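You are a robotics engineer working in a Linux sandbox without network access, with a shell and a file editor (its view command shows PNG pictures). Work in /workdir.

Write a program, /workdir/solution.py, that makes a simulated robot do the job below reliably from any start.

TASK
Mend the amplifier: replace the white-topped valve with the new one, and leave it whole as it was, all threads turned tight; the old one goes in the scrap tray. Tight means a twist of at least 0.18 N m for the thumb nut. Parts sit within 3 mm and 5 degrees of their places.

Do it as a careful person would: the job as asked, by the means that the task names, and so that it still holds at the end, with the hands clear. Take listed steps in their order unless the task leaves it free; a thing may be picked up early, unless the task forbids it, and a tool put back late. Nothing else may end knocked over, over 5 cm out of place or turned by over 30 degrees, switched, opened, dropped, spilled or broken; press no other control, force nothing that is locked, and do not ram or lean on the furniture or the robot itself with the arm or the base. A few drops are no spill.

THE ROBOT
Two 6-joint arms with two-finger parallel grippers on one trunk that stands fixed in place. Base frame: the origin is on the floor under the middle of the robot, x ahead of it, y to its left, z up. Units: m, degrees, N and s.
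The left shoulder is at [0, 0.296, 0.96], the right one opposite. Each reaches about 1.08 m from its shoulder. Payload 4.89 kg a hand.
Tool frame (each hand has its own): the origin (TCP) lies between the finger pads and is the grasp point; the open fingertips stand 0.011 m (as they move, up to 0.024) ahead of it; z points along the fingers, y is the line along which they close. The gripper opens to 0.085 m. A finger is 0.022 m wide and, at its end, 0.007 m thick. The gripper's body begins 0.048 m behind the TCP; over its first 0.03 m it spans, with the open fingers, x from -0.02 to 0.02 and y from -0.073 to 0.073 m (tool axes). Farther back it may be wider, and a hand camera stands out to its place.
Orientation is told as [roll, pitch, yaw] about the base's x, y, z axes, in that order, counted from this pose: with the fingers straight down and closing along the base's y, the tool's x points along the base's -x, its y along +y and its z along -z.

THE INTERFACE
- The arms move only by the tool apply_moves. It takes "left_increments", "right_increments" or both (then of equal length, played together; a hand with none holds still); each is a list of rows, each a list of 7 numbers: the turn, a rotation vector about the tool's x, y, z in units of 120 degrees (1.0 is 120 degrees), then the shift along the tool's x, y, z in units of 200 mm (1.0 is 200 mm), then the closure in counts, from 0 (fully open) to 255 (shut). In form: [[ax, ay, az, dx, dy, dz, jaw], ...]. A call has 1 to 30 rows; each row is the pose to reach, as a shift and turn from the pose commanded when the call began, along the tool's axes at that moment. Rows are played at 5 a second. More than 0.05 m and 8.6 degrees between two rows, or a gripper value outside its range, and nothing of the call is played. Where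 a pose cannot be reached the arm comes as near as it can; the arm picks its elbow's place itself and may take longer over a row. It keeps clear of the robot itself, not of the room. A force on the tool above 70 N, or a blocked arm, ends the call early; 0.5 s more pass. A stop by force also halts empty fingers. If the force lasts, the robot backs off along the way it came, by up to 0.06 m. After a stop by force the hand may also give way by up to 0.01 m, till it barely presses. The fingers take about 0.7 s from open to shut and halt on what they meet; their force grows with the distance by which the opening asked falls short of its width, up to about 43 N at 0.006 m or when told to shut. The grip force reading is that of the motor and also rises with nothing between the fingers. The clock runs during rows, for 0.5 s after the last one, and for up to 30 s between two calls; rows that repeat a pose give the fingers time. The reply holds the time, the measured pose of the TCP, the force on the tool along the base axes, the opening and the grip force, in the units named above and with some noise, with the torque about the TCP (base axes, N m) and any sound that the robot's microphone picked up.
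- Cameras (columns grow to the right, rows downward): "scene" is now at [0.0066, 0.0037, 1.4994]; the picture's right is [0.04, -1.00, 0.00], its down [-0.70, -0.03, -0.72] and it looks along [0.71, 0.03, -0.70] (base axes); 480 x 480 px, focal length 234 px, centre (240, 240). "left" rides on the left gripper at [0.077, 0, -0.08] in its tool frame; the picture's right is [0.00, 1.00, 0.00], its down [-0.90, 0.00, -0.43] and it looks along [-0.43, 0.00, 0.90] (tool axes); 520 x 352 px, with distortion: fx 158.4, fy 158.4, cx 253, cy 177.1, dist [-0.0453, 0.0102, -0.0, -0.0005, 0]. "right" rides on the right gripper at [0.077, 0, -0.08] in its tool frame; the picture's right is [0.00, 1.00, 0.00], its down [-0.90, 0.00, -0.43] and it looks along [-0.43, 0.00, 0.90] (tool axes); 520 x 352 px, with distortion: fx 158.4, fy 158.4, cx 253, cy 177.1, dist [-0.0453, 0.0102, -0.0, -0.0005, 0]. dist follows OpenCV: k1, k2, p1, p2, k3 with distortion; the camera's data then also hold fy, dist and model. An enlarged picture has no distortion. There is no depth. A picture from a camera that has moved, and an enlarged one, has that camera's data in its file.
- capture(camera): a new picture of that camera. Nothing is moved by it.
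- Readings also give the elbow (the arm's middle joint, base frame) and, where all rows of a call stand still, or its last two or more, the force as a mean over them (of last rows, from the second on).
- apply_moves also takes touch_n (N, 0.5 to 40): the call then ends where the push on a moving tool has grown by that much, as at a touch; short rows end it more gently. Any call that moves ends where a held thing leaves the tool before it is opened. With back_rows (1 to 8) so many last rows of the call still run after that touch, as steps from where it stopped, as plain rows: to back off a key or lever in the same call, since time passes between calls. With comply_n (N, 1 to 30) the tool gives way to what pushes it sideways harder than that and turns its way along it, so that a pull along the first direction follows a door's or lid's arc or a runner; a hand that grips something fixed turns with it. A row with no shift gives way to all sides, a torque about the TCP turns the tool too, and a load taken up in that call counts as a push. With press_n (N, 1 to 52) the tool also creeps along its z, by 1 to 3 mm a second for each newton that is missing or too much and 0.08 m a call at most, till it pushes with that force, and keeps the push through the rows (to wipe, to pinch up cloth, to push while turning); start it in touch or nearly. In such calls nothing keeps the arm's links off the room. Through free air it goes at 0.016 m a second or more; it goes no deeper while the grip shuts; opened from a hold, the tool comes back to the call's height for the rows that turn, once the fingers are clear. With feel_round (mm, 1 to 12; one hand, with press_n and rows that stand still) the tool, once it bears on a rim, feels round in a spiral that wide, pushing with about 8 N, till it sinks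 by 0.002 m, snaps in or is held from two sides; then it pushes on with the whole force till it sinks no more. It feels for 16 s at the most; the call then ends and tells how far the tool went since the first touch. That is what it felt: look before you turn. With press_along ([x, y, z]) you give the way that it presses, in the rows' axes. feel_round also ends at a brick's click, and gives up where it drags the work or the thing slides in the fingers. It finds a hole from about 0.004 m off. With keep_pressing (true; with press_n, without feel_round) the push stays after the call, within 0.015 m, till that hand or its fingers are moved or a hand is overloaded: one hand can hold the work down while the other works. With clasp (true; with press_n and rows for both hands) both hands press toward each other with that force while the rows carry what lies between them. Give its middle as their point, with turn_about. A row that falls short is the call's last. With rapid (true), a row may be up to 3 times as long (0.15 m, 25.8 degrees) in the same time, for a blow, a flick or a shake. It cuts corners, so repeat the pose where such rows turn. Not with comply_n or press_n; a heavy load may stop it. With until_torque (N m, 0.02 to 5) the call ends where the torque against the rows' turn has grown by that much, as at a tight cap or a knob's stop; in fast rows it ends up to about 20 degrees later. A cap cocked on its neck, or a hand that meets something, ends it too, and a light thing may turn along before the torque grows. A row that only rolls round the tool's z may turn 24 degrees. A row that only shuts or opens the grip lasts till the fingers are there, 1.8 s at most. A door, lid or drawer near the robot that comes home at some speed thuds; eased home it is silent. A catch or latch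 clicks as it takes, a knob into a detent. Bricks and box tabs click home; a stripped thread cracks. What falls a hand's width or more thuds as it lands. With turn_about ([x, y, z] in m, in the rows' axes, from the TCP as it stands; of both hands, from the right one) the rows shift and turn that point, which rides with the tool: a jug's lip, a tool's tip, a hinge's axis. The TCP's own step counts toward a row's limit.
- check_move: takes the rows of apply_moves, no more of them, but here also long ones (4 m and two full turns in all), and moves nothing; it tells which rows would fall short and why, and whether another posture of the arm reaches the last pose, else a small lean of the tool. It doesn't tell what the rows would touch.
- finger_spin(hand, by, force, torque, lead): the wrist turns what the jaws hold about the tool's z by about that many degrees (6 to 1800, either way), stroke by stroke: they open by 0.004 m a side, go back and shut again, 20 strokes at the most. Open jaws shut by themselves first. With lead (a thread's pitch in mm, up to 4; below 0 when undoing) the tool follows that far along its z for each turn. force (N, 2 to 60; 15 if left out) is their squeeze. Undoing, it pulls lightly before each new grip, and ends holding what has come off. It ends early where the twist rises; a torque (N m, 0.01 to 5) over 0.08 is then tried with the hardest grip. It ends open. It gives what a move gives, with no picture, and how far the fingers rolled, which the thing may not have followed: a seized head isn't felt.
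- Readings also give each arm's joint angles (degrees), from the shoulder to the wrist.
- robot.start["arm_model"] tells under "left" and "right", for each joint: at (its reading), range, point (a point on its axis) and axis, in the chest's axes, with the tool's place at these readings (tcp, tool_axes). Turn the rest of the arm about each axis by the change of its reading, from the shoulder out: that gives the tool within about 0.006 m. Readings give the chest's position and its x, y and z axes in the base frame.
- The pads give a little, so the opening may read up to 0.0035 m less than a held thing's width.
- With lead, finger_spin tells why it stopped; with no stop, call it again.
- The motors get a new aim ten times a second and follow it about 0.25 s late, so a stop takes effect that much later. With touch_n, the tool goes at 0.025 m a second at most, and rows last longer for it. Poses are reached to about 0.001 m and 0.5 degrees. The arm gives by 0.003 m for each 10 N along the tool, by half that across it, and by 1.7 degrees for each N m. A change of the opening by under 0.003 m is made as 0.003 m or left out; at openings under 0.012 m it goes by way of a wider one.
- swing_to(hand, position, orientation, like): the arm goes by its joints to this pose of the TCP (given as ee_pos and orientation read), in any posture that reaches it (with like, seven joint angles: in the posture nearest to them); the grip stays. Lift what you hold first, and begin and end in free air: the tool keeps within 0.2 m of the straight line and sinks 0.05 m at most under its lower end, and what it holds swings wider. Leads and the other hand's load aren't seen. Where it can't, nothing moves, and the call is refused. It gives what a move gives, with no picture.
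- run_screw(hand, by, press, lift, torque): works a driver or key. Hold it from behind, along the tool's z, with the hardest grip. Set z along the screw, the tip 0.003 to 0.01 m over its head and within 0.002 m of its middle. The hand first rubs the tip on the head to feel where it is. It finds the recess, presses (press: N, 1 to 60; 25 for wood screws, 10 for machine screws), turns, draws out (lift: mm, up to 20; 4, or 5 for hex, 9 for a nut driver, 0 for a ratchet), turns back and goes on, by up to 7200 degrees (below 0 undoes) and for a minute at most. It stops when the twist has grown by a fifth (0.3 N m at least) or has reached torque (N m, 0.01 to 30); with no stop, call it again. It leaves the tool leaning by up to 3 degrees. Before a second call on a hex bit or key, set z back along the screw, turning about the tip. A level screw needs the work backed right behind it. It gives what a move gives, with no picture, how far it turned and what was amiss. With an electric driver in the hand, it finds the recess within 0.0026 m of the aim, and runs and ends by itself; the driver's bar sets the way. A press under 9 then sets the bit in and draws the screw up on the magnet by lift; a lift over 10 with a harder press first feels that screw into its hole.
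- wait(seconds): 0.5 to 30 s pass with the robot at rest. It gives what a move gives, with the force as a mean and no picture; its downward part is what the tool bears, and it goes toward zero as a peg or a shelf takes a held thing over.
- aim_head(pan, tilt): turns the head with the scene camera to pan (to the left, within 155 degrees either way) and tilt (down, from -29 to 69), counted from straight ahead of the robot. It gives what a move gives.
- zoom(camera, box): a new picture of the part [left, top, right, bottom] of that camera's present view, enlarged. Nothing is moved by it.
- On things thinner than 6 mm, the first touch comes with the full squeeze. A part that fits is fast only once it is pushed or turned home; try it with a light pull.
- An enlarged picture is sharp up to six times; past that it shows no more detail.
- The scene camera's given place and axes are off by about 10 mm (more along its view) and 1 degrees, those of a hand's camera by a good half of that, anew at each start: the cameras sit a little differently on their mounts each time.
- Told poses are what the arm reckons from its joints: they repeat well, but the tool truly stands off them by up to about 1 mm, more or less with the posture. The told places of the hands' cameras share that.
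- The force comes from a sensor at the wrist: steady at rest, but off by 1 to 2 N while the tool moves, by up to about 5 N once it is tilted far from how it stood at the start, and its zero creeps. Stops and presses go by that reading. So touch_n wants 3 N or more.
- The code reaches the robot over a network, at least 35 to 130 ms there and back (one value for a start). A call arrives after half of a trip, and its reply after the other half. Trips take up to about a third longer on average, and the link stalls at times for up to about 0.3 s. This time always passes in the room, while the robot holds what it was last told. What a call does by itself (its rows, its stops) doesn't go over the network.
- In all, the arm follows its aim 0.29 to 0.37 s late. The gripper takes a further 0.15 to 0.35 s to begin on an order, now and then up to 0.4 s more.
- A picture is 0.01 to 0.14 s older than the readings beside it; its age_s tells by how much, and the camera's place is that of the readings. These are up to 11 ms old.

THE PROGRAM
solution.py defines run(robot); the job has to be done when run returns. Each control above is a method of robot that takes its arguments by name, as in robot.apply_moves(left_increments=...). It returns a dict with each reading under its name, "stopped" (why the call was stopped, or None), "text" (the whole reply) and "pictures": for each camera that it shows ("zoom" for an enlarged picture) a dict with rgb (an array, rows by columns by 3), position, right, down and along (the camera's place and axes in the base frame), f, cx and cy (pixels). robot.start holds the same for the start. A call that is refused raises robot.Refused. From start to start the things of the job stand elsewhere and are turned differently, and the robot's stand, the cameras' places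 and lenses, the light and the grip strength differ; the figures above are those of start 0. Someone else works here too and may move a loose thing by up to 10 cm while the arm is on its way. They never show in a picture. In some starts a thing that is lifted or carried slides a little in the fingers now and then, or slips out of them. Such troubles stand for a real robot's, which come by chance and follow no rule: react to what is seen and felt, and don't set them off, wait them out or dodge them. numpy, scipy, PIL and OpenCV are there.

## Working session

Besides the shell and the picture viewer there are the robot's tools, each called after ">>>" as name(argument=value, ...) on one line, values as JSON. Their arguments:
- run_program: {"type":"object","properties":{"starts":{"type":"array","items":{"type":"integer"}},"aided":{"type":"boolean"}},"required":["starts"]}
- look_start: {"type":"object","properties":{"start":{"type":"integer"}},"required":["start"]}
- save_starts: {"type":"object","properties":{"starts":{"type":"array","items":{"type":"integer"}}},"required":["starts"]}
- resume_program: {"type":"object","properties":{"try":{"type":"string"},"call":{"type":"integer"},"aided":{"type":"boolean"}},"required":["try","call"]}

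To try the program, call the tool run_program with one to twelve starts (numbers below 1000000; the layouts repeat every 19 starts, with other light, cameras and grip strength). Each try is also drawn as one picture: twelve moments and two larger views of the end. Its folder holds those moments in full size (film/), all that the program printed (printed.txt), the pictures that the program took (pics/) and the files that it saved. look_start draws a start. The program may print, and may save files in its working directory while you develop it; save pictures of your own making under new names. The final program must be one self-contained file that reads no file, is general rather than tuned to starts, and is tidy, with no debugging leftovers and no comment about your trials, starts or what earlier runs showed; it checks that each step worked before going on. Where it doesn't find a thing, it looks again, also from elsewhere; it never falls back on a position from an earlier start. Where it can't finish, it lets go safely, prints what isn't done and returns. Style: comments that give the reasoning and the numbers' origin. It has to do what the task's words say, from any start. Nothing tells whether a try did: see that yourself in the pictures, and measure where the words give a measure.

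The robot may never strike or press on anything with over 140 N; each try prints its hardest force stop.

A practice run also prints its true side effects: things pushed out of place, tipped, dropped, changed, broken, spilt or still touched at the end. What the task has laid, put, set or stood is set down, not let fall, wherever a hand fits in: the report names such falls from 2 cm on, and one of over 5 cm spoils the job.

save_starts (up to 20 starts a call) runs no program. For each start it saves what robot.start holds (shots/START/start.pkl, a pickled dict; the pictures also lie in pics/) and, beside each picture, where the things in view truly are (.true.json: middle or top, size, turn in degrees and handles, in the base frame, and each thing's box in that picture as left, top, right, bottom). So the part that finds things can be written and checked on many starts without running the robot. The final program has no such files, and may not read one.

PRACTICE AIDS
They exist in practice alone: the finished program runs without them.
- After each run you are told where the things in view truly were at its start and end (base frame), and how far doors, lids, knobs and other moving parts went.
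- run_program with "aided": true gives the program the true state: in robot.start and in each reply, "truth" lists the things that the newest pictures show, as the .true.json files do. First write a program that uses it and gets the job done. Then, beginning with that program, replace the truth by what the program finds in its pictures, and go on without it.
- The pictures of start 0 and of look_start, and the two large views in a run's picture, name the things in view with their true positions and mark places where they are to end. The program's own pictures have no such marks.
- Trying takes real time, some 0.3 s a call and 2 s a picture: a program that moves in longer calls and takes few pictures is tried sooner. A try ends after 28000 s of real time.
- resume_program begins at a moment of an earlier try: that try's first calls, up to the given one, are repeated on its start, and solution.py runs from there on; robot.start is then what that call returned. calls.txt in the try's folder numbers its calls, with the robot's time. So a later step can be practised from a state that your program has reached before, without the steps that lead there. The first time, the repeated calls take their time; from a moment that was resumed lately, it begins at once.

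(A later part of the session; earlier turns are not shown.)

```bash
cd /workdir && ls && wc -l src/*.py && cat src/a_base.py src/b_shapes.py src/c_things.py
```

```text
aided1.py
build.py
dev.py
dump.py
ed.py
ex1.py
ex2.py
ex3.py
ex4.py
ex5.py
ex6.py
ex7.py
ex8.py
ex9.py
exa.py
exb.py
inj.py
lib0.py
lib1.py
mont.py
off.py
ortho.py
p1.py
pics
reach.py
runs
shots
show.py
solution.py
src
start0
t1.py
t2.py
v
   78 src/a_base.py
  142 src/b_shapes.py
  112 src/c_things.py
  259 src/d_vision.py
  230 src/e_arms.py
  744 src/f_job.py
 1565 total
from collections import namedtuple
from contextlib import suppress
from copy import copy

import cv2
import numpy as np
from scipy.spatial.transform import Rotation

MM = 0.001
UP = np.array([0.0, 0.0, 1.0])
TOOL_DOWN = np.diag([-1.0, 1.0, -1.0])      # tool axes at orientation [0, 0, 0]


# ---------------------------------------------------------------- geometry

def turn(vector):
    """Rotation matrix of a rotation vector (radians)."""
    return cv2.Rodrigues(np.asarray(vector, float))[0]


def turn_of(matrix):
    """Rotation vector (radians) of a rotation matrix."""
    return Rotation.from_matrix(matrix).as_rotvec()


def heading(yaw):
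    return np.array([np.cos(np.radians(yaw)), np.sin(np.radians(yaw)), 0.0])


def bearing(vector):
    return np.degrees(np.arctan2(vector[1], vector[0]))


def wrap(angle, period=360):
    return (angle + period / 2) % period - period / 2


def span(a, b):
    """Distance between two points as seen from above."""
    return float(np.hypot(a[0] - b[0], a[1] - b[1]))


class Frame:
    """A rigid pose: axes R (as columns) and origin p."""

    def __init__(self, R, p):
        self.R, self.p = np.array(R, float), np.array(p, float)

    @staticmethod
    def standing(p, yaw):
        return Frame(turn(UP * np.radians(yaw)), p)

    def __call__(self, points):
        return np.asarray(points) @ self.R.T + self.p

    def __matmul__(self, other):
        return Frame(self.R @ other.R, self(other.p))

    @property
    def inverse(self):
        return Frame(self.R.T, -self.R.T @ self.p)

    @property
    def yaw(self):
        return bearing(self.R[:, 0])

    @property
    def tilt(self):
        return np.degrees(np.arccos(np.clip(self.R[2, 2], -1, 1)))

    def moved(self, shift=(0, 0, 0), rotation=(0, 0, 0)):
        """Shifted and turned about its own origin, both told in base axes."""
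        return Frame(turn(rotation) @ self.R, self.p + shift)


def tipped(angle, point):
    """The pose that tips a thing forward (degrees, about y) and brings its point to the origin."""
    return Frame(turn((0, np.radians(angle), 0)), (0, 0, 0)) @ Frame(np.eye(3), -point)


# ---------------------------------------------------------------- shapes

class Shape:
    """What a thing looks like: solids (to hide what is behind them), edges
    and coloured surface points.  It is described in mm and kept in m."""

    def __init__(self, pitch, grain=4, period=360):
        self.pitch = pitch                  # spacing of the edge points, mm
        self.grain = grain * MM             # the coarsest step with which a search still finds it
        self.period = period                # it looks the same when turned by this much (0: round)
        self.solids = []                    # (low corner, high corner, is an upright cylinder)
        self.rods = np.zeros((0, 4))        # points on cylinders' axes, with the radius
        self.lines = np.zeros((0, 6))       # edge points, with the tangent
        self.spots = np.zeros((0, 6))       # surface points, with the colour

    def edge(self, *corners):
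        for a, b in zip(corners, corners[1:]):
            a, b = np.array(a, float), np.array(b, float)
            length = np.linalg.norm(b - a)
            n = max(1, round(length / self.pitch))
            points = a + (np.arange(n)[:, None] + 0.5) / n * (b - a)
            self.lines = np.r_[self.lines, np.c_[points * MM, np.tile((b - a) / length, (n, 1))]]
        return self

    def ring(self, centre, radius, start=0, end=360, axes=((1, 0, 0), (0, 1, 0))):
        n = max(round((end - start) / 30), round(np.radians(end - start) * radius / self.pitch))
        u, v = np.array(axes, float)
        a = np.radians(start + (end - start) * (np.arange(n)[:, None] + 0.5) / n)
        points = centre + radius * (u * np.cos(a) + v * np.sin(a))
        self.lines = np.r_[self.lines, np.c_[points * MM, v * np.cos(a) - u * np.sin(a)]]
        return self

    def outline(self, x0, x1, y0, y1, z, corner=0):
        """A level rectangle, without its rounded corners."""
        for x in (x0, x1):
            self.edge((x, y0 + corner, z), (x, y1 - corner, z))
        for y in (y0, y1):
            self.edge((x0 + corner, y, z), (x1 - corner, y, z))
        return self

    def block(self, x0, x1, y0, y1, z0, z1, edges=True):
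        self.solids.append((np.array([x0, y0, z0]) * MM, np.array([x1, y1, z1]) * MM, False))
        if edges:
            self.outline(x0, x1, y0, y1, z0, 2).outline(x0, x1, y0, y1, z1, 2)
            for x in (x0, x1):
                for y in (y0, y1):
                    self.edge((x, y, z0), (x, y, z1))
        return self

    def rod(self, x, y, radius, z0, z1, edges=True):
        """An upright cylinder; its two outlines depend on where it is seen from."""
        lo, hi = np.array([x - radius, y - radius, z0]), np.array([x + radius, y + radius, z1])
        self.solids.append((lo * MM, hi * MM, True))
        if edges:
            n = max(2, round((z1 - z0) / self.pitch))
            heights = z0 + (z1 - z0) * (np.arange(n) + 0.5) / n
            self.rods = np.r_[self.rods, np.array([[x, y, z, radius] for z in heights]) * MM]
        return self

    def paint(self, colour, xs, ys, zs):
        points = np.stack(np.meshgrid(xs, ys, zs), -1).reshape(-1, 3)
        self.spots = np.r_[self.spots, np.c_[points * MM, np.tile(colour, (len(points), 1))]]
        return self

    def paint_round(self, colour, x, y, radius, zs, n=12):
        for a in np.arange(n) * 2 * np.pi / n:
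            self.paint(colour, [x + radius * np.cos(a)], [y + radius * np.sin(a)], zs)
        return self

    def add(self, other, offset=(0, 0, 0)):
        offset = np.array(offset) * MM
        self.solids += [(lo + offset, hi + offset, rounded) for lo, hi, rounded in other.solids]
        for name in ("rods", "lines", "spots"):
            rows = getattr(other, name)
            setattr(self, name, np.r_[getattr(self, name), np.c_[rows[:, :3] + offset, rows[:, 3:]]])
        return self

    def plain(self):
        """Without colours: for a thing in the hand's shade, before an unknown background."""
        self.spots = self.spots[:0]
        return self

    @property
    def bounds(self):
        return np.min([s[0] for s in self.solids], 0), np.max([s[1] for s in self.solids], 0)

    @property
    def middle(self):
        return np.mean(self.bounds, 0)

    @property
    def radius(self):
        return np.linalg.norm(np.subtract(*self.bounds)) / 2

    def distance(self, points):
        """How far the nearest of the points stays from the solids (each taken as a box)."""
        return min(np.linalg.norm(np.maximum(np.maximum(lo - points, points - hi), 0), axis=1).min()
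                   for lo, hi, _ in self.solids)

    def edges(self, eye):
        """Points and tangents of all edges, for an eye given in the shape's frame."""
        parts, axis, radius = [self.lines], self.rods[:, :3], self.rods[:, 3:]
        dx, dy = (eye - axis).T[:2]
        half = np.arccos(np.minimum(radius[:, 0] / np.hypot(dx, dy), 1))
        for a in (np.arctan2(dy, dx) - half, np.arctan2(dy, dx) + half):
            points = axis + radius * np.c_[np.cos(a), np.sin(a), 0 * a]
            parts.append(np.c_[points, np.tile(UP, (len(a), 1))][half > 0.8])    # none when seen end on
        rows = np.vstack(parts)
        return rows[:, :3], rows[:, 3:]

    def hides(self, eye, points):
        """Which points lie behind a solid.  The solids are taken 0.3 mm small,
        so that they do not hide their own surface."""
        lo, hi, rounded = (np.array(column) for column in zip(*self.solids))
        lo, hi, rays = lo + 0.3 * MM - eye, hi - 0.3 * MM - eye, (points - eye + 1e-12).T
        enter, leave = 0, 1
        for k in range(3):
            a, b = lo[:, k:k + 1] / rays[k], hi[:, k:k + 1] / rays[k]
            enter, leave = np.maximum(enter, np.minimum(a, b)), np.minimum(leave, np.maximum(a, b))
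        axis, radius = (lo + hi)[rounded, :2] / 2, (hi - lo)[rounded, :1] / 2
        a, b = rays[0] ** 2 + rays[1] ** 2, axis @ rays[:2]
        root = np.sqrt(np.maximum(b * b - a * ((axis ** 2).sum(1, keepdims=True) - radius ** 2), 0))
        enter[rounded], leave[rounded] = np.maximum(enter[rounded], (b - root) / a), np.minimum(leave[rounded], (b + root) / a)
        return (enter < leave).any(0)


def fingertip(gap):
    """How far the fingertips stand ahead of the TCP at an opening (found by touch)."""
    return float(np.interp(gap, [0.026, 0.035, 0.058, 0.085], [0.0247, 0.0241, 0.020, 0.0117]))


def gripper_shape(gap):
    """The pads, links and body, a little oversize: what the hand hides from its camera."""
    shape, half, tip = Shape(10), gap / 2 / MM, fingertip(gap) / MM
    for side in (-1, 1):
        for inner, outer, x, z0, z1 in ((half - 0.5, half + 11, 13, tip - 45, tip + 2),
                                        (half + 5, half + 19, 13, tip - 45, tip - 12),
                                        (half + 3, 80, 21, -90, tip - 30)):
            shape.block(-x, x, *sorted((side * inner, side * outer)), z0, z1, edges=False)
    return shape.block(-40, 40, -50, 50, -120, -55, edges=False)


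# ---------------------------------------------------------------- the things
# Sizes were measured on calibrated pictures.  Every shape has its origin in the middle of
# its foot, x away from the person who faces it and z up.  Colours are as a lamp lights them.

WOOD, CREAM, GREY, BLACK = (205, 160, 100), (205, 195, 160), (62, 62, 60), (35, 33, 30)
PANEL, RED, BRASS, KNURL = (90, 38, 22), (140, 32, 30), (225, 180, 60), (150, 100, 15)
YELLOW, WHITE = (190, 150, 20), (190, 180, 165)
FACING_FRONT = ((0, 1, 0), (0, 0, 1))       # the plane of a ring on a front wall

CHASSIS_TOP, POST_TOP = 0.055, 0.152        # over the bench
CAGE_WIDTH, CAGE_LENGTH, CAGE_HEIGHT = 0.056, 0.156, 0.086
NUT_WIDTH, KNURL_HEIGHT = 0.026, 0.010
KNURL_MIDDLE = np.array([0, 0, 0.009])     # over the foot of the nut's collar
GLASS_WIDTH, VALVE_HEIGHT, PIN_LENGTH = 0.030, 0.092, 0.014
SOCKET_Y = 0.043                            # the sockets lie this far left and right of the post
HOLDER_TOP, TRAY_FLOOR = 0.022, 0.004


def nut_shape(ground=None):
    """A knurled disc on a narrower collar."""
    shape = Shape(2, grain=4, period=0).rod(0, 0, 13, 4, 14).rod(0, 0, 7, 0, 4)
    for z, radius in ((14, 13), (14, 3.2), (4, 13), (4, 7), (0, 7), (0, 3.2)):
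        shape.ring((0, 0, z), radius)
    shape.paint_round(BRASS, 0, 0, 8, [14]).paint_round(KNURL, 0, 0, 13, [7, 11])
    return shape.paint_round(ground, 0, 0, 22, [0], 20) if ground else shape


def cage_shape(ground=None):
    shape = Shape(4, grain=8, period=180).block(-28, 28, -78, 78, 0, 86, edges=False).outline(-28, 28, -78, 78, 86, 4)
    for y in (-57, -43, -29, 29, 43, 57):   # the slots in the top
        shape.edge((-14, y - 4, 86), (14, y - 4, 86)).edge((-14, y + 4, 86), (14, y + 4, 86))
        shape.ring((14, y, 86), 4, -60, 60).ring((-14, y, 86), 4, 120, 240)
    for side in (-1, 1):
        shape.edge((28 * side, -76, 0), (28 * side, 76, 0)).edge((-26, 78 * side, 0), (26, 78 * side, 0))
        shape.edge((28 * side, -78, 2), (28 * side, -78, 84)).edge((28 * side, 78, 2), (28 * side, 78, 84))
        shape.paint(GREY, [23 * side], np.linspace(-70, 70, 8), [86]).paint(GREY, [0], [18 * side, 70 * side], [86])
        shape.paint(BLACK, [28 * side], np.linspace(-70, 70, 8), [4, 74])
        shape.paint(BLACK, [-15, 15], [78 * side], [15, 45, 75])
        if ground:
            shape.paint(ground, [42 * side, 85 * side], np.linspace(-80, 80, 7), [0])
            shape.paint(ground, [-25, 0, 25], [92 * side, 110 * side], [0])
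    return shape


def valve_base():
    """Base, key dot and the lower mica disc; heights count from the pins' tips."""
    shape = Shape(2, grain=4).rod(0, 0, 16, 14.5, 36).ring((0, 0, 14.5), 16).ring((0, 0, 36), 16)
    shape.ring((-16.3, 0, 26), 3, axes=FACING_FRONT).paint(YELLOW, [-16.2], [-1, 1], [25, 27])
    shape.paint_round(BLACK, 0, 0, 16, [18, 33], 16)
    return shape.rod(0, 0, 13, 36, 88, edges=False).ring((0, 0, 41), 13.2)


def valve_shape(cap=BLACK):
    shape = valve_base().rod(0, 0, 15, 74, 82).paint_round(cap, 0, 0, 15, [79], 16)
    for y in (-6, 6):                       # the two fat pins are in front, under the dot
        shape.rod(-5.5, y, 2, 3, 14).ring((-5.5, y, 2), 1.9, 200, 340, FACING_FRONT)
    return shape.paint_round(BLACK, 0, 0, 13, [50, 60])


def holder_shape():
    shape = Shape(4, grain=4).block(-30, 30, -30, 30, 0, 22)
    return shape.paint_round(WOOD, 0, 0, 25, [22], 20).paint_round(WOOD, 0, 0, 50, [0], 12)


def tray_shape():
    shape = Shape(5, grain=10, period=180).outline(-67.5, 67.5, -50, 50, 30, 6).outline(-66, 66, -49, 49, 1, 8)
    shape.block(-66, 66, -49, 49, 0, 4, edges=False).paint(RED, np.linspace(-50, 50, 6), [-33, -11, 11, 33], [4])
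    for side in (-1, 1):
        shape.block(*sorted((64.5 * side, 67.5 * side)), -50, 50, 0, 30, edges=False)
        shape.block(-67.5, 67.5, *sorted((47 * side, 50 * side)), 0, 30, edges=False)
        shape.paint(RED, np.linspace(-55, 55, 6), [47 * side, 50 * side], [18]).paint(RED, [64.5 * side], [-30, 0, 30], [18])
        shape.paint(WOOD, np.linspace(-60, 60, 7), [66 * side], [0]).paint(WOOD, [84 * side], [-40, -13, 13, 40], [0])
    return shape


def chassis_shape():
    """The amplifier without valves, cage and nut; its origin lies under the post."""
    shape = Shape(5, grain=10).block(-40, 95, -124, 124, 8, 55, edges=False)
    shape.outline(-39.6, 94.4, -123.8, 123.8, 53.5, 6)
    shape.edge((-40.3, -116, 50.5), (-40.3, 116, 50.5)).edge((-40.3, -116, 12), (-40.3, 116, 12))
    shape.block(62.5, 84, 40, 110, 55, 104.5).block(62.5, 84, -110, -59, 55, 94.5)      # transformers
    shape.rod(73.5, -5, 13, 55, 99.5).ring((73.5, -5, 99.5), 13)                        # capacitor
    shape.rod(0, 0, 4, 55, 140).rod(0, 0, 3, 140, 152, edges=False)                     # post
    for y in (-20, 35):
        shape.block(-54, -40, y - 10, y + 10, 18, 38, edges=False)                      # knobs
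    sockets = Shape(2.5)
    for y in (-43, 43):
        sockets.ring((0, y, 55.2), 18.5).ring((-21.2, y, 55), 2.4)
        for side in (-1, 1):
            sockets.ring((-5.5, y + 6 * side, 55.2), 2.7).ring((6, y + 5.6 * side, 55.2), 2.2)
    shape.paint(CREAM, [-25, 0, 25, 48], [-112, -95, 95, 112], [55]).paint(CREAM, [-34], np.linspace(-70, 70, 6), [55])
    shape.paint(PANEL, [-40], [-110, -60, -45, 5, 60, 75, 110], [20, 33]).paint(GREY, [73], [55, 75, 95], [104.5])
    shape.paint(WOOD, [-75], np.linspace(-110, 110, 8), [0]).paint(WOOD, [-30, 10, 50], [-145, 145], [0])
    return shape.add(sockets)


def amplifier_shape(valves=(-1, 1), cage=False, nut=False):
    shape = chassis_shape()
    for side in valves:
        shape.add(valve_base(), (0, side * SOCKET_Y / MM, (CHASSIS_TOP - PIN_LENGTH) / MM))
    if cage:
        shape.add(cage_shape(), (0, 0, CHASSIS_TOP / MM))
    if nut:
        shape.add(nut_shape(), (0, 0, (CHASSIS_TOP + CAGE_HEIGHT) / MM))
    return shape


def spare_shape():
    """The new valve as it stands in its holder."""
    return holder_shape().add(valve_shape(), (0, 0, (HOLDER_TOP - PIN_LENGTH) / MM))
```

```bash
cd /workdir && cat src/d_vision.py src/e_arms.py
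```

```text
# ---------------------------------------------------------------- vision

Fit = namedtuple("Fit", "pose quality support")
Match = namedtuple("Match", "score pose")


def tones(rgb):
    """Brightness and two colour contrasts, as logarithms: another light or colour
    cast then only adds a constant.  Shade upsets the first, so it weighs less."""
    r, g, b = np.moveaxis(np.log(np.asarray(rgb, np.float32) + 20), -1, 0)
    return np.stack([(r + g + b) / 3, 2.5 * (r - g), 2.5 * (g - b)], -1)


def sample(image, pixels, outside=cv2.BORDER_REPLICATE):
    return cv2.remap(image, np.ascontiguousarray(pixels, np.float32), None, cv2.INTER_LINEAR, borderMode=outside)


class View:
    """An undistorted picture, its camera, and what stands in front of that camera."""

    def __init__(self, picture, mount, screens=()):
        self.rgb = np.asarray(picture["rgb"], np.float32)
        self.f, self.centre = picture["f"], np.array([picture["cx"], picture["cy"]]) - 0.5
        axes = np.array([picture["right"], picture["down"], picture["along"]]).T
        self.told = Frame(Rotation.from_matrix(axes).as_matrix(), picture["position"])
        self.mount = mount                  # the camera's own error: shift and turn, shared by its views
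        self.screens = list(screens)        # (shape, pose) of things that may be in the way
        self.size = np.array(self.rgb.shape[1::-1])
        self.smooth = cv2.GaussianBlur(self.rgb, (0, 0), 1.0)
        self.maps = {}

    @property
    def camera(self):
        return self.told @ Frame(turn(self.mount[3:]), self.mount[:3])

    def pixels(self, local):
        return self.centre + self.f * local[..., :2] / np.maximum(local[..., 2:], 1e-3)

    def project(self, points):
        return self.pixels(self.camera.inverse(points))

    def within(self, pixels):
        return ((pixels > 3) & (pixels < self.size - 4)).all(-1)

    def unscreened(self, points):
        eye, clear = self.camera.p, np.ones(len(points), bool)
        for shape, pose in self.screens:
            clear &= ~shape.hides(pose.inverse(eye), pose.inverse(points))
        return clear

    def shows(self, points):
        return self.within(self.project(points)) & self.unscreened(points)

    def colours(self, points):
        return sample(self.smooth, self.project(points)[None])[0]

    def brass(self):
        """How much each pixel looks like brass (0 to 1): its yellow exceeds its red by 0.8 or
        more, where wood's does by 0.55 at most.  The gleaming stripes of a knurl are filled in."""
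        _, red, yellow = np.moveaxis(tones(self.smooth), -1, 0)
        mask = np.clip((yellow - red - 0.65) / 0.25, 0, 1) * (red < 0.57 * yellow)     # redder is orange paint
        return cv2.morphologyEx(mask, cv2.MORPH_CLOSE, cv2.getStructuringElement(cv2.MORPH_ELLIPSE, (11, 11)))

    def only_brass(self):
        """The same view with brass light and all else dark."""
        view = copy(self)
        view.rgb = view.smooth = np.repeat(60 + 120 * self.brass()[..., None], 3, -1)
        view.maps = {}
        return view

    def votes_for_brass(self, points):
        """1 where a point shows next to brass, -0.5 where it does not, 0 where it is hidden."""
        pixels = np.clip(self.project(points), 0, self.size - 1).astype(int)
        near = cv2.dilate(self.brass(), np.ones((5, 5), np.uint8))
        return self.shows(points) * (1.5 * near[pixels[:, 1], pixels[:, 0]] - 0.5)

    def facing_edges(self, shape, pose, most=None):
        """The edge points that the shape does not itself hide, with their normals in the picture."""
        eye = pose.inverse(self.camera.p)
        points, tangents = shape.edges(eye)
        if most:
            points, tangents = (rows[::1 + len(rows) // most] for rows in (points, tangents))
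        keep = ~shape.hides(eye, points)
        points, tangents = pose(points[keep]), tangents[keep] @ pose.R.T
        along = self.project(points + 1e-4 * tangents) - self.project(points)
        along /= np.linalg.norm(along, axis=1, keepdims=True) + 1e-12
        return points, along[:, ::-1] * [1, -1]

    def facing_spots(self, shape, pose):
        """The surface points that would also be seen from 10 degrees aside: those on a
        wall that is seen edge on would fall on the background at the least error."""
        camera = pose.inverse @ self.camera
        aside = 0.18 * np.linalg.norm(camera.p - shape.middle) * camera.R.T[:2]
        return shape.spots[~np.any([shape.hides(camera.p + d, shape.spots[:, :3]) for d in (*aside, *-aside)], 0)]

    def features(self, blur):
        """Blurred tones, and the edges' direction as (cos, sin) of the doubled angle,
        near 1 in size for any clear edge."""
        blur = float(np.clip(np.round(2 * blur) / 2, 1, 8))
        if blur not in self.maps:
            tone = tones(cv2.GaussianBlur(self.rgb, (0, 0), blur))
            gy, gx = (2.5 * blur * g for g in np.gradient(tone, axis=(0, 1)))
            xx, yy, xy = (gx * gx).sum(-1), (gy * gy).sum(-1), (gx * gy).sum(-1)
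            self.maps[blur] = tone, np.stack([xx - yy, 2 * xy], -1) / (xx + yy + 0.25 ** 2)[..., None]
        return self.maps[blur]

    def edge_offsets(self, points, normals, reach):
        """For each model point: how many pixels along its normal the picture has an edge,
        and how sure that is (0 to 1).  All edges near by vote, the nearer and clearer more."""
        steps = np.arange(-np.ceil(2.5 * reach) - 2, np.ceil(2.5 * reach) + 3)
        grid = self.project(points)[:, None] + steps[:, None] * normals[:, None]
        sideways = (normals[:, ::-1] * [1.5, -1.5])[:, None]
        profile = sum(sample(self.smooth, grid + k * sideways) for k in (-1, 0, 1)) / 3
        slope = np.linalg.norm(profile[:, 2:] - profile[:, :-2], axis=-1) / 2
        before, here, after = slope[:, :-2], slope[:, 1:-1], slope[:, 2:]
        offsets = steps[2:-2] + np.clip((before - after) / (2 * (before - 2 * here + after) - 1e-6), -1, 1)
        contrast = here / (profile[:, 2:-2].mean(-1) + 30)
        clear = np.clip((contrast - 0.02) / 0.08, 0, 1) * ((here >= before) & (here > after))
        votes = clear * np.exp(-0.5 * (offsets / reach) ** 2)
        total = votes.sum(1)
        return (votes * offsets).sum(1) / (total + 1e-9), total / (total + 0.15)


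def search(view, shape, poses, radius, step):
    """Slide the shape over a level square round each pose.  A place scores up to 1, half for
    edges that run the right way and half for colours that differ as the model's do."""
    ticks = np.arange(-round(radius / step), round(radius / step) + 1) * step
    shifts = np.stack(np.meshgrid(ticks, ticks, [0.0]), -1).reshape(-1, 3)
    camera, matches = view.camera, []
    slid = (shifts @ camera.R).astype(np.float32).T[:, :, None]

    def read(image, points, outside):
        x, y, z = camera.inverse(points).astype(np.float32).T[:, None] + slid
        scale = np.float32(view.f) / np.maximum(z, 1e-3)
        return cv2.remap(image, x * scale + float(view.centre[0]), y * scale + float(view.centre[1]),
                         cv2.INTER_LINEAR, borderMode=outside)

    for pose in poses:
        tone, direction = view.features(0.6 * step * view.f / np.linalg.norm(pose.p - camera.p))
        points, normals = view.facing_edges(shape, pose, most=300 if radius > 0.02 else None)
        spots = view.facing_spots(shape, pose)
        if radius <= 0.02:                  # in a narrow search it is known what stays out of sight
            keep = view.shows(points)
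            points, normals, spots = points[keep], normals[keep], spots[view.shows(pose(spots[:, :3]))]
        if len(points) < 15:
            continue
        doubled = np.c_[normals[:, 0] ** 2 - normals[:, 1] ** 2, 2 * normals.prod(1)].astype(np.float32)
        score = read(direction, points, cv2.BORDER_CONSTANT).reshape(len(shifts), -1) @ doubled.ravel() / len(points)
        model = tones(spots[:, 3:])
        if len(spots) >= 5 and model.std(0).sum() > 0.3:    # colours tell something only where they differ
            seen = read(tone, pose(spots[:, :3]), cv2.BORDER_REPLICATE)
            sums, model = np.ones(len(spots), np.float32) @ seen, (model - model.mean(0)).ravel()
            seen = seen.reshape(len(shifts), -1)
            spread = np.einsum("gn,gn->g", seen, seen) - (sums ** 2).sum(1) / len(spots)
            score = score / 2 + seen @ model / (spread + model @ model + 0.01)
        else:
            score -= 0.15                   # edges alone match better by chance
        matches.append(Match(float(score.max()), pose.moved(shifts[score.argmax()])))
    return sorted(matches, key=lambda match: -match.score)


def judge(view, shape, pose):
    """The score of one pose."""
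    return max([0.0] + [match.score for match in search(view, shape, [pose], 0, 0.001)])


def locate(view, shape, guess, radius, swing):
    """The best pose within radius (m) and swing (degrees about the upright) of a guess:
    a coarse search, a fine one round its best three places, and then the edge fit."""
    def swung(pose, limit, step):
        n = int(np.ceil(limit / step))
        return [pose.moved(rotation=UP * np.radians(k * limit / max(n, 1))) for k in range(-n, n + 1)]

    step, swing = shape.grain, min(swing, shape.period / 2)
    angle = np.degrees(1.5 * step / shape.radius)
    tiles = int(np.ceil(radius / 0.11))     # what a thing shows of itself changes little over 0.1 m
    ticks = (np.arange(tiles) - (tiles - 1) / 2) * 2 * radius / tiles
    centres = [guess.moved((x, y, 0)) for x in ticks for y in ticks if np.hypot(x, y) <= radius]
    coarse = search(view, shape, [p for c in centres for p in swung(c, swing, angle)], radius / tiles, step)
    leads = []
    for match in coarse:
        if len(leads) < 3 and all(span(match.pose.p, lead.p) > 3 * step for lead in leads):
            leads.append(match.pose)
    results = [Match(0.0, guess)]
    for lead in leads:
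        for match in search(view, shape, swung(lead, min(swing, angle), angle / 3), step, step / 4)[:1]:
            pose = fit([view], shape, match.pose, ((0.01, 0.01, 0.001), (0, 0, min(swing, 10)))).pose
            results.append(Match(judge(view, shape, pose), pose))
    return max(results, key=lambda match: match.score)


def resolve(views, shape, guesses, radius, masks=(), twins=()):
    """The best fit of a thing that may lie any way.  Each guess is slid over each view (and over
    masks made from the views); those that score best, at one place in all, are fitted to all.
    Twins turn the thing into poses with the same outline, which are tried as well."""
    def finish(pose):
        return fit(views, shape, pose, (0.002, 5), reach=0.0008)

    fits = [Fit(guesses[0], 0.0, -np.inf)]
    for pictures in filter(None, (views, masks)):
        leads = [[search(view, shape, [guess], radius, shape.grain / 2) for view in pictures] for guess in guesses]
        leads = [[matches[0] for matches in lead] for lead in leads if all(lead)]
        leads.sort(key=lambda lead: span(lead[0].pose.p, lead[-1].pose.p) / (12 * shape.grain) - sum(m.score for m in lead))
        for lead in leads[:15]:
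            starts = [match.pose for match in lead]
            fits.append(finish(fit(pictures, shape, starts[0], (1.5 * shape.grain, 15), starts, reach=shape.grain / 2).pose))
    best = max(fits, key=lambda found: found.support)
    return max([best] + [finish(best.pose @ twin) for twin in twins if views], key=lambda found: found.support)


def fit(views, shape, pose, freedom, starts=None, calibrate=False, reach=0.002):
    """Lay the shape's edges on those of the pictures (Gauss-Newton with a narrowing window).

    freedom: how far the pose may be off, along (m) and about (degrees) the base axes.
    With calibrate the camera's place on its mount is found as well; each view then begins at
    its own pose in starts, and may stray by what the arm's reckoning does (0.4 mm, 0.15 deg).
    The quality is the share of the visible edge points that found a picture edge; the
    support is how many more did so than would by chance (45 %)."""
    def weights(shift, angle):
        return 1 / np.maximum(np.r_[np.broadcast_to(shift, 3), np.radians(np.broadcast_to(angle, 3))], 1e-7) ** 2

    prior = np.r_[weights(*freedom), weights((0.004, 0.004, 0.008), 0.6) if calibrate else weights(0, 0),
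                  np.tile(weights(0.0004, 0.15) if calibrate else weights(0, 0), len(views))]
    state, first, mount = np.zeros(len(prior)), pose, views[0].mount
    for k, window in enumerate(np.geomspace(reach, 0.0004, 10)):
        normal, right, found = np.diag(prior), -prior * state, []
        for i, view in enumerate(views):
            own = slice(12 + 6 * i, 18 + 6 * i)
            shown = pose.moved(state[own][:3], state[own][3:])
            measured_at = starts[i] if starts and k == 0 else shown
            points, normals = view.facing_edges(shape, measured_at)
            keep = view.shows(points)
            if keep.sum() < 8:
                continue
            points, normals, camera = points[keep], normals[keep], view.camera
            scale = view.f / np.linalg.norm(points.mean(0) - camera.p)
            offsets, sure = view.edge_offsets(points, normals, np.clip(window * scale, 1.2, 12))
            target = view.project(points) + offsets[:, None] * normals
            points = shown(measured_at.inverse(points))
            local = camera.inverse(points)
            misfit = ((target - view.pixels(local)) * normals).sum(1)
            by_local = np.c_[normals, -(normals * local[:, :2]).sum(1) / local[:, 2]] * view.f / local[:, 2:]
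            by_shift = by_local @ camera.R.T
            jacobian = np.zeros((len(points), len(prior)))
            jacobian[:, :6] = jacobian[:, own] = np.c_[by_shift, np.cross(points - pose.p, by_shift)]
            jacobian[:, 6:12] = -np.c_[by_local, np.cross(local, by_local)]
            weighted = jacobian.T * sure * min(1, 60 / len(points))    # neighbours share their errors
            normal, right = normal + weighted @ jacobian, right + weighted @ misfit
            found += sure.tolist()
        if not found:
            return Fit(first, 0.0, -np.inf)
        change = np.linalg.solve(normal, right)
        state += change
        pose = first.moved(state[:3], state[3:6])
        if calibrate:
            mount += change[6:12]
    return Fit(pose, float(np.mean(found)), sum(found) - 0.45 * len(found))


# ---------------------------------------------------------------- the robot

class Trouble(Exception):
    """A step cannot be finished."""


class Slipped(Exception):
    """The thing that was held has left the fingers."""


def tool_axes(orientation):
    return Rotation.from_euler("xyz", orientation, degrees=True).as_matrix() @ TOOL_DOWN


def orientation_of(tool):
    return Rotation.from_matrix(tool.R @ TOOL_DOWN).as_euler("xyz", degrees=True)


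def hand_at(point, yaw, lean=0, ahead=0):
    """The tool pose that has the point so far ahead of the TCP.  With a lean the
    fingers point down and towards the heading yaw."""
    axes = tool_axes([0, -lean, yaw])
    return Frame(axes, point - ahead * axes[:, 2])


def drawn_back(tool, distance):
    return tool.moved(-distance * tool.R[:, 2])


def at_height(tool, z):
    return tool.moved(UP * (z - tool.p[2]))


class Rig:
    """The robot's controls with its latest readings, and the head camera."""

    def __init__(self, robot):
        self.robot, self.readings = robot, robot.start
        self.head_picture, self.head_mount = robot.start["pictures"]["scene"], np.zeros(6)
        self.left, self.right = Arm(self, "left"), Arm(self, "right")

    def call(self, name, **arguments):
        try:
            reply = getattr(self.robot, name)(**arguments)
        except self.robot.Refused as refusal:
            raise Trouble(f"{name} was refused: {refusal}") from refusal
        if "left_ee_pos" in reply:
            self.readings = reply
        return reply

    def zoom(self, camera, whole, point, radius):
        """An enlarged picture of a ball round the point; whole tells the camera's present view."""
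        local = np.array([whole["right"], whole["down"], whole["along"]]) @ (point - whole["position"])
        size, depth = np.array(whole["rgb"].shape[1::-1]), max(local[2], 0.03)
        centre = np.array([whole["cx"], whole["cy"]]) + whole["f"] * local[:2] / depth
        half = size / 2 * np.clip(2 * whole["f"] * radius / depth / size[1], 1 / 6, 1)    # sharp up to 6 times
        centre = np.clip(centre, half, size - half)
        box = [int(round(x)) for x in (*(centre - half), *(centre + half))]
        return self.call("zoom", camera=camera, box=box)["pictures"]["zoom"]

    def look(self, point, radius):
        return View(self.zoom("scene", self.head_picture, point, radius), self.head_mount)

    def face(self, point):
        way = point - self.head_picture["position"]
        tilt = np.degrees(np.arctan2(-way[2], np.hypot(*way[:2])))
        self.call("aim_head", pan=float(bearing(way)), tilt=float(np.clip(tilt, 0, 65)))
        self.head_picture = self.call("capture", camera="scene")["pictures"]["scene"]


class Arm:
    """One arm with its gripper and camera.  Moves are checked on the arm's own model
    first, because a pose out of reach is not refused but silently missed."""

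    MOVING = [0, 1, 3, 4, 5, 6]             # the third of the seven joint readings is a dummy

    def __init__(self, rig, side):
        self.rig, self.side = rig, side
        start, model = rig.readings, rig.readings["arm_model"][side]
        chest = Frame(np.array(start["chest axes"]).T, start["chest position"])
        self.first_joints, self.first_tool = np.radians(model["at"])[self.MOVING], self.tool
        self.limits = np.radians(np.array(model["range"])[self.MOVING] + [5, -5])
        self.limits[2, 0] = np.radians(25)  # a straighter elbow hardly moves the tool any more
        self.pivots = chest(np.array(model["point"])[self.MOVING])
        self.axes = np.array(model["axis"])[self.MOVING] @ chest.R.T
        self.axes /= np.linalg.norm(self.axes, axis=1, keepdims=True)
        self.picture, self.mount, self.calibrated = start["pictures"][side], np.zeros(6), False
        self.jaw, self.load = 0.0, None     # load: the width of what is held

    def reading(self, name):
        return np.array(self.rig.readings[f"{self.side}_{name}"], float)

    @property
    def tool(self):
        return Frame(tool_axes(self.reading("orientation")), self.reading("ee_pos"))

    @property
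    def joints(self):
        return np.radians(self.reading("joint angles"))[self.MOVING]

    @property
    def gap(self):
        return float(self.reading("finger_gap"))

    def look(self, point, radius, screens=()):
        moved = self.tool @ self.first_tool.inverse
        whole = dict(self.picture, position=moved(self.picture["position"]),
                     **{axis: moved.R @ self.picture[axis] for axis in ("right", "down", "along")})
        screens = [(gripper_shape(self.gap), self.tool), *screens]
        return View(self.rig.zoom(self.side, whole, point, radius), self.mount, screens)

    def solve(self, tool, joints):
        """Joint angles for a tool pose, near the given ones; None where there are none."""
        for _ in range(25):
            R, t, pivots, axes = np.eye(3), np.zeros(3), [], []
            for pivot, axis, angle in zip(self.pivots, self.axes, joints - self.first_joints):
                pivots.append(R @ pivot + t)
                axes.append(R @ axis)
                step = turn(axis * angle)
                R, t = R @ step, t + R @ (pivot - step @ pivot)
            p = R @ self.first_tool.p + t
            error = np.r_[tool.p - p, 0.3 * turn_of(tool.R @ (R @ self.first_tool.R).T)]
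            if np.abs(error).max() < 5e-4:
                return joints
            jacobian = np.c_[np.cross(axes, p - np.array(pivots)), 0.3 * np.array(axes)].T
            change = np.linalg.solve(jacobian.T @ jacobian + 1e-4 * np.eye(6), jacobian.T @ error)
            joints = np.clip(joints + change / max(1, np.abs(change).max() / 0.4), *self.limits.T)
        return None

    def plan(self, targets, step=0.04, angle=8):
        """Tool poses, a row apart, in straight lines through the targets; None if out of reach.
        The yaw goes the long way round where the short one would overwind the wrist."""
        poses, joints = [self.tool], self.joints
        for target in targets:
            a = np.r_[poses[-1].p, orientation_of(poses[-1])]
            way = np.r_[target.p, orientation_of(target)] - a
            for way[5] in sorted(wrap(way[5]) + np.array([0, 360, -360]), key=abs):
                n = int(max(1, np.ceil(np.linalg.norm(way[:3]) / step), np.ceil(np.abs(way[3:]).sum() / angle)))
                leg = [Frame(tool_axes(c[3:]), c[:3]) for c in a + way * np.arange(1, n + 1)[:, None] / n]
                reached = joints
                for pose in leg:
                    reached = None if reached is None else self.solve(pose, reached)
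                if reached is not None:
                    break
            else:
                return None
            poses, joints = poses + leg, reached
        return poses[1:]

    def reaches(self, *targets):
        return self.plan(targets, 0.15, 25) is not None

    def play(self, rows, **options):
        """Rows of (turn in degrees, shift in m) in tool axes.  True if the call was stopped."""
        rows = [[*(np.array(row[:3]) / 120).tolist(), *(np.array(row[3:]) / 0.2).tolist(), self.jaw] for row in rows]
        reply = self.rig.call("apply_moves", **{self.side + "_increments": rows}, **options)
        if self.load and not self.holds(self.load):
            self.load = None
            raise Slipped
        return bool(reply["stopped"])

    def go(self, *targets, step=0.04, **options):
        """Move through the targets.  True if a touch (touch_n) ended the move.  Rows count from the
        commanded pose, which a load may have parted from the true one: a miss is made up once."""
        for targets in (targets, targets[-1:]):
            poses = self.plan(targets, step)
            if poses is None:
                raise Trouble(f"the {self.side} arm does not reach {np.round(targets[-1].p, 2)}")
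            while poses:
                back, rows = self.tool.inverse, []
                while poses and len(rows) < 30 and (not rows or np.linalg.norm(rows[-1][:3]) < 168):
                    pose = back @ poses.pop(0)
                    rows.append([*np.degrees(turn_of(pose.R)), *pose.p])
                if self.play(rows, **options):
                    if "touch_n" in options:
                        return True
                    raise Trouble(f"the {self.side} arm was stopped: {self.rig.readings['stopped']}")
            miss = np.linalg.norm(self.tool.p - targets[-1].p)
            if miss < 0.004:
                return False
            if abs(self.reading("ft_force")).max() > 10:
                break
        raise Trouble(f"the {self.side} arm fell short of {np.round(targets[-1].p, 2)}")

    def settle(self, target):
        """Poses are met to about 1 mm.  A small move takes out most of that; it asks
        for only 60 % of the miss, because the joints' play adds the rest."""
        miss = target.p - self.tool.p
        if np.linalg.norm(miss) > 0.0006:
            self.go(Frame(target.R, self.tool.p + 0.6 * miss), step=0.01)

    def lift(self, height, step=0.01, **options):
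        return self.go(self.tool.moved(UP * height), step=step, **options)

    def feel_down(self, depth):
        """Lower until something bears the hand or its load.  False if nothing did."""
        return self.lift(-depth, step=0.002, touch_n=3.5)

    def press_down(self, force, rows=10, **options):
        """Push for so many rows, then take the push off again: the arm gives 0.3 mm for each newton."""
        down = self.tool.R.T @ -UP
        self.play([[0] * 6] * rows, press_n=force, press_along=down.tolist(), **options)
        self.play([[0, 0, 0, *(-0.0003 * force * down)]])

    def open(self, gap):
        self.load = None
        if abs(gap - self.gap) > 0.002 or self.reading("gripper_force") > 5:
            self.jaw = float(np.clip((0.0853 - gap) / 0.000336, 0, 255))    # 0.336 mm a count
            self.play([[0] * 6])

    def close_on(self, width):
        """Ask for 9 mm less than the width, which gives the full grip force.  True if it is held."""
        self.open(width - 0.009)
        self.load = width if self.holds(width) else None
        return bool(self.load)

    def holds(self, width):
        return -0.0045 < self.gap - width < 0.003    # the pads give by up to 3.5 mm

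    def roll(self, angle, advance=0, step=23.5, **options):
        """Turn about the tool's z (positive does a thread up) while advancing along it."""
        n = int(np.ceil(abs(angle) / step + 1e-6))
        return self.play([[0, 0, angle * k / n, 0, 0, advance * k / n] for k in range(1, n + 1)], **options)

    def wind(self, wrist):
        """Roll until the last joint stands at this angle, counted like roll."""
        sense = np.sign(self.axes[5] @ self.first_tool.R[:, 2])
        self.roll(wrist - sense * np.degrees(self.joints[5]))
```

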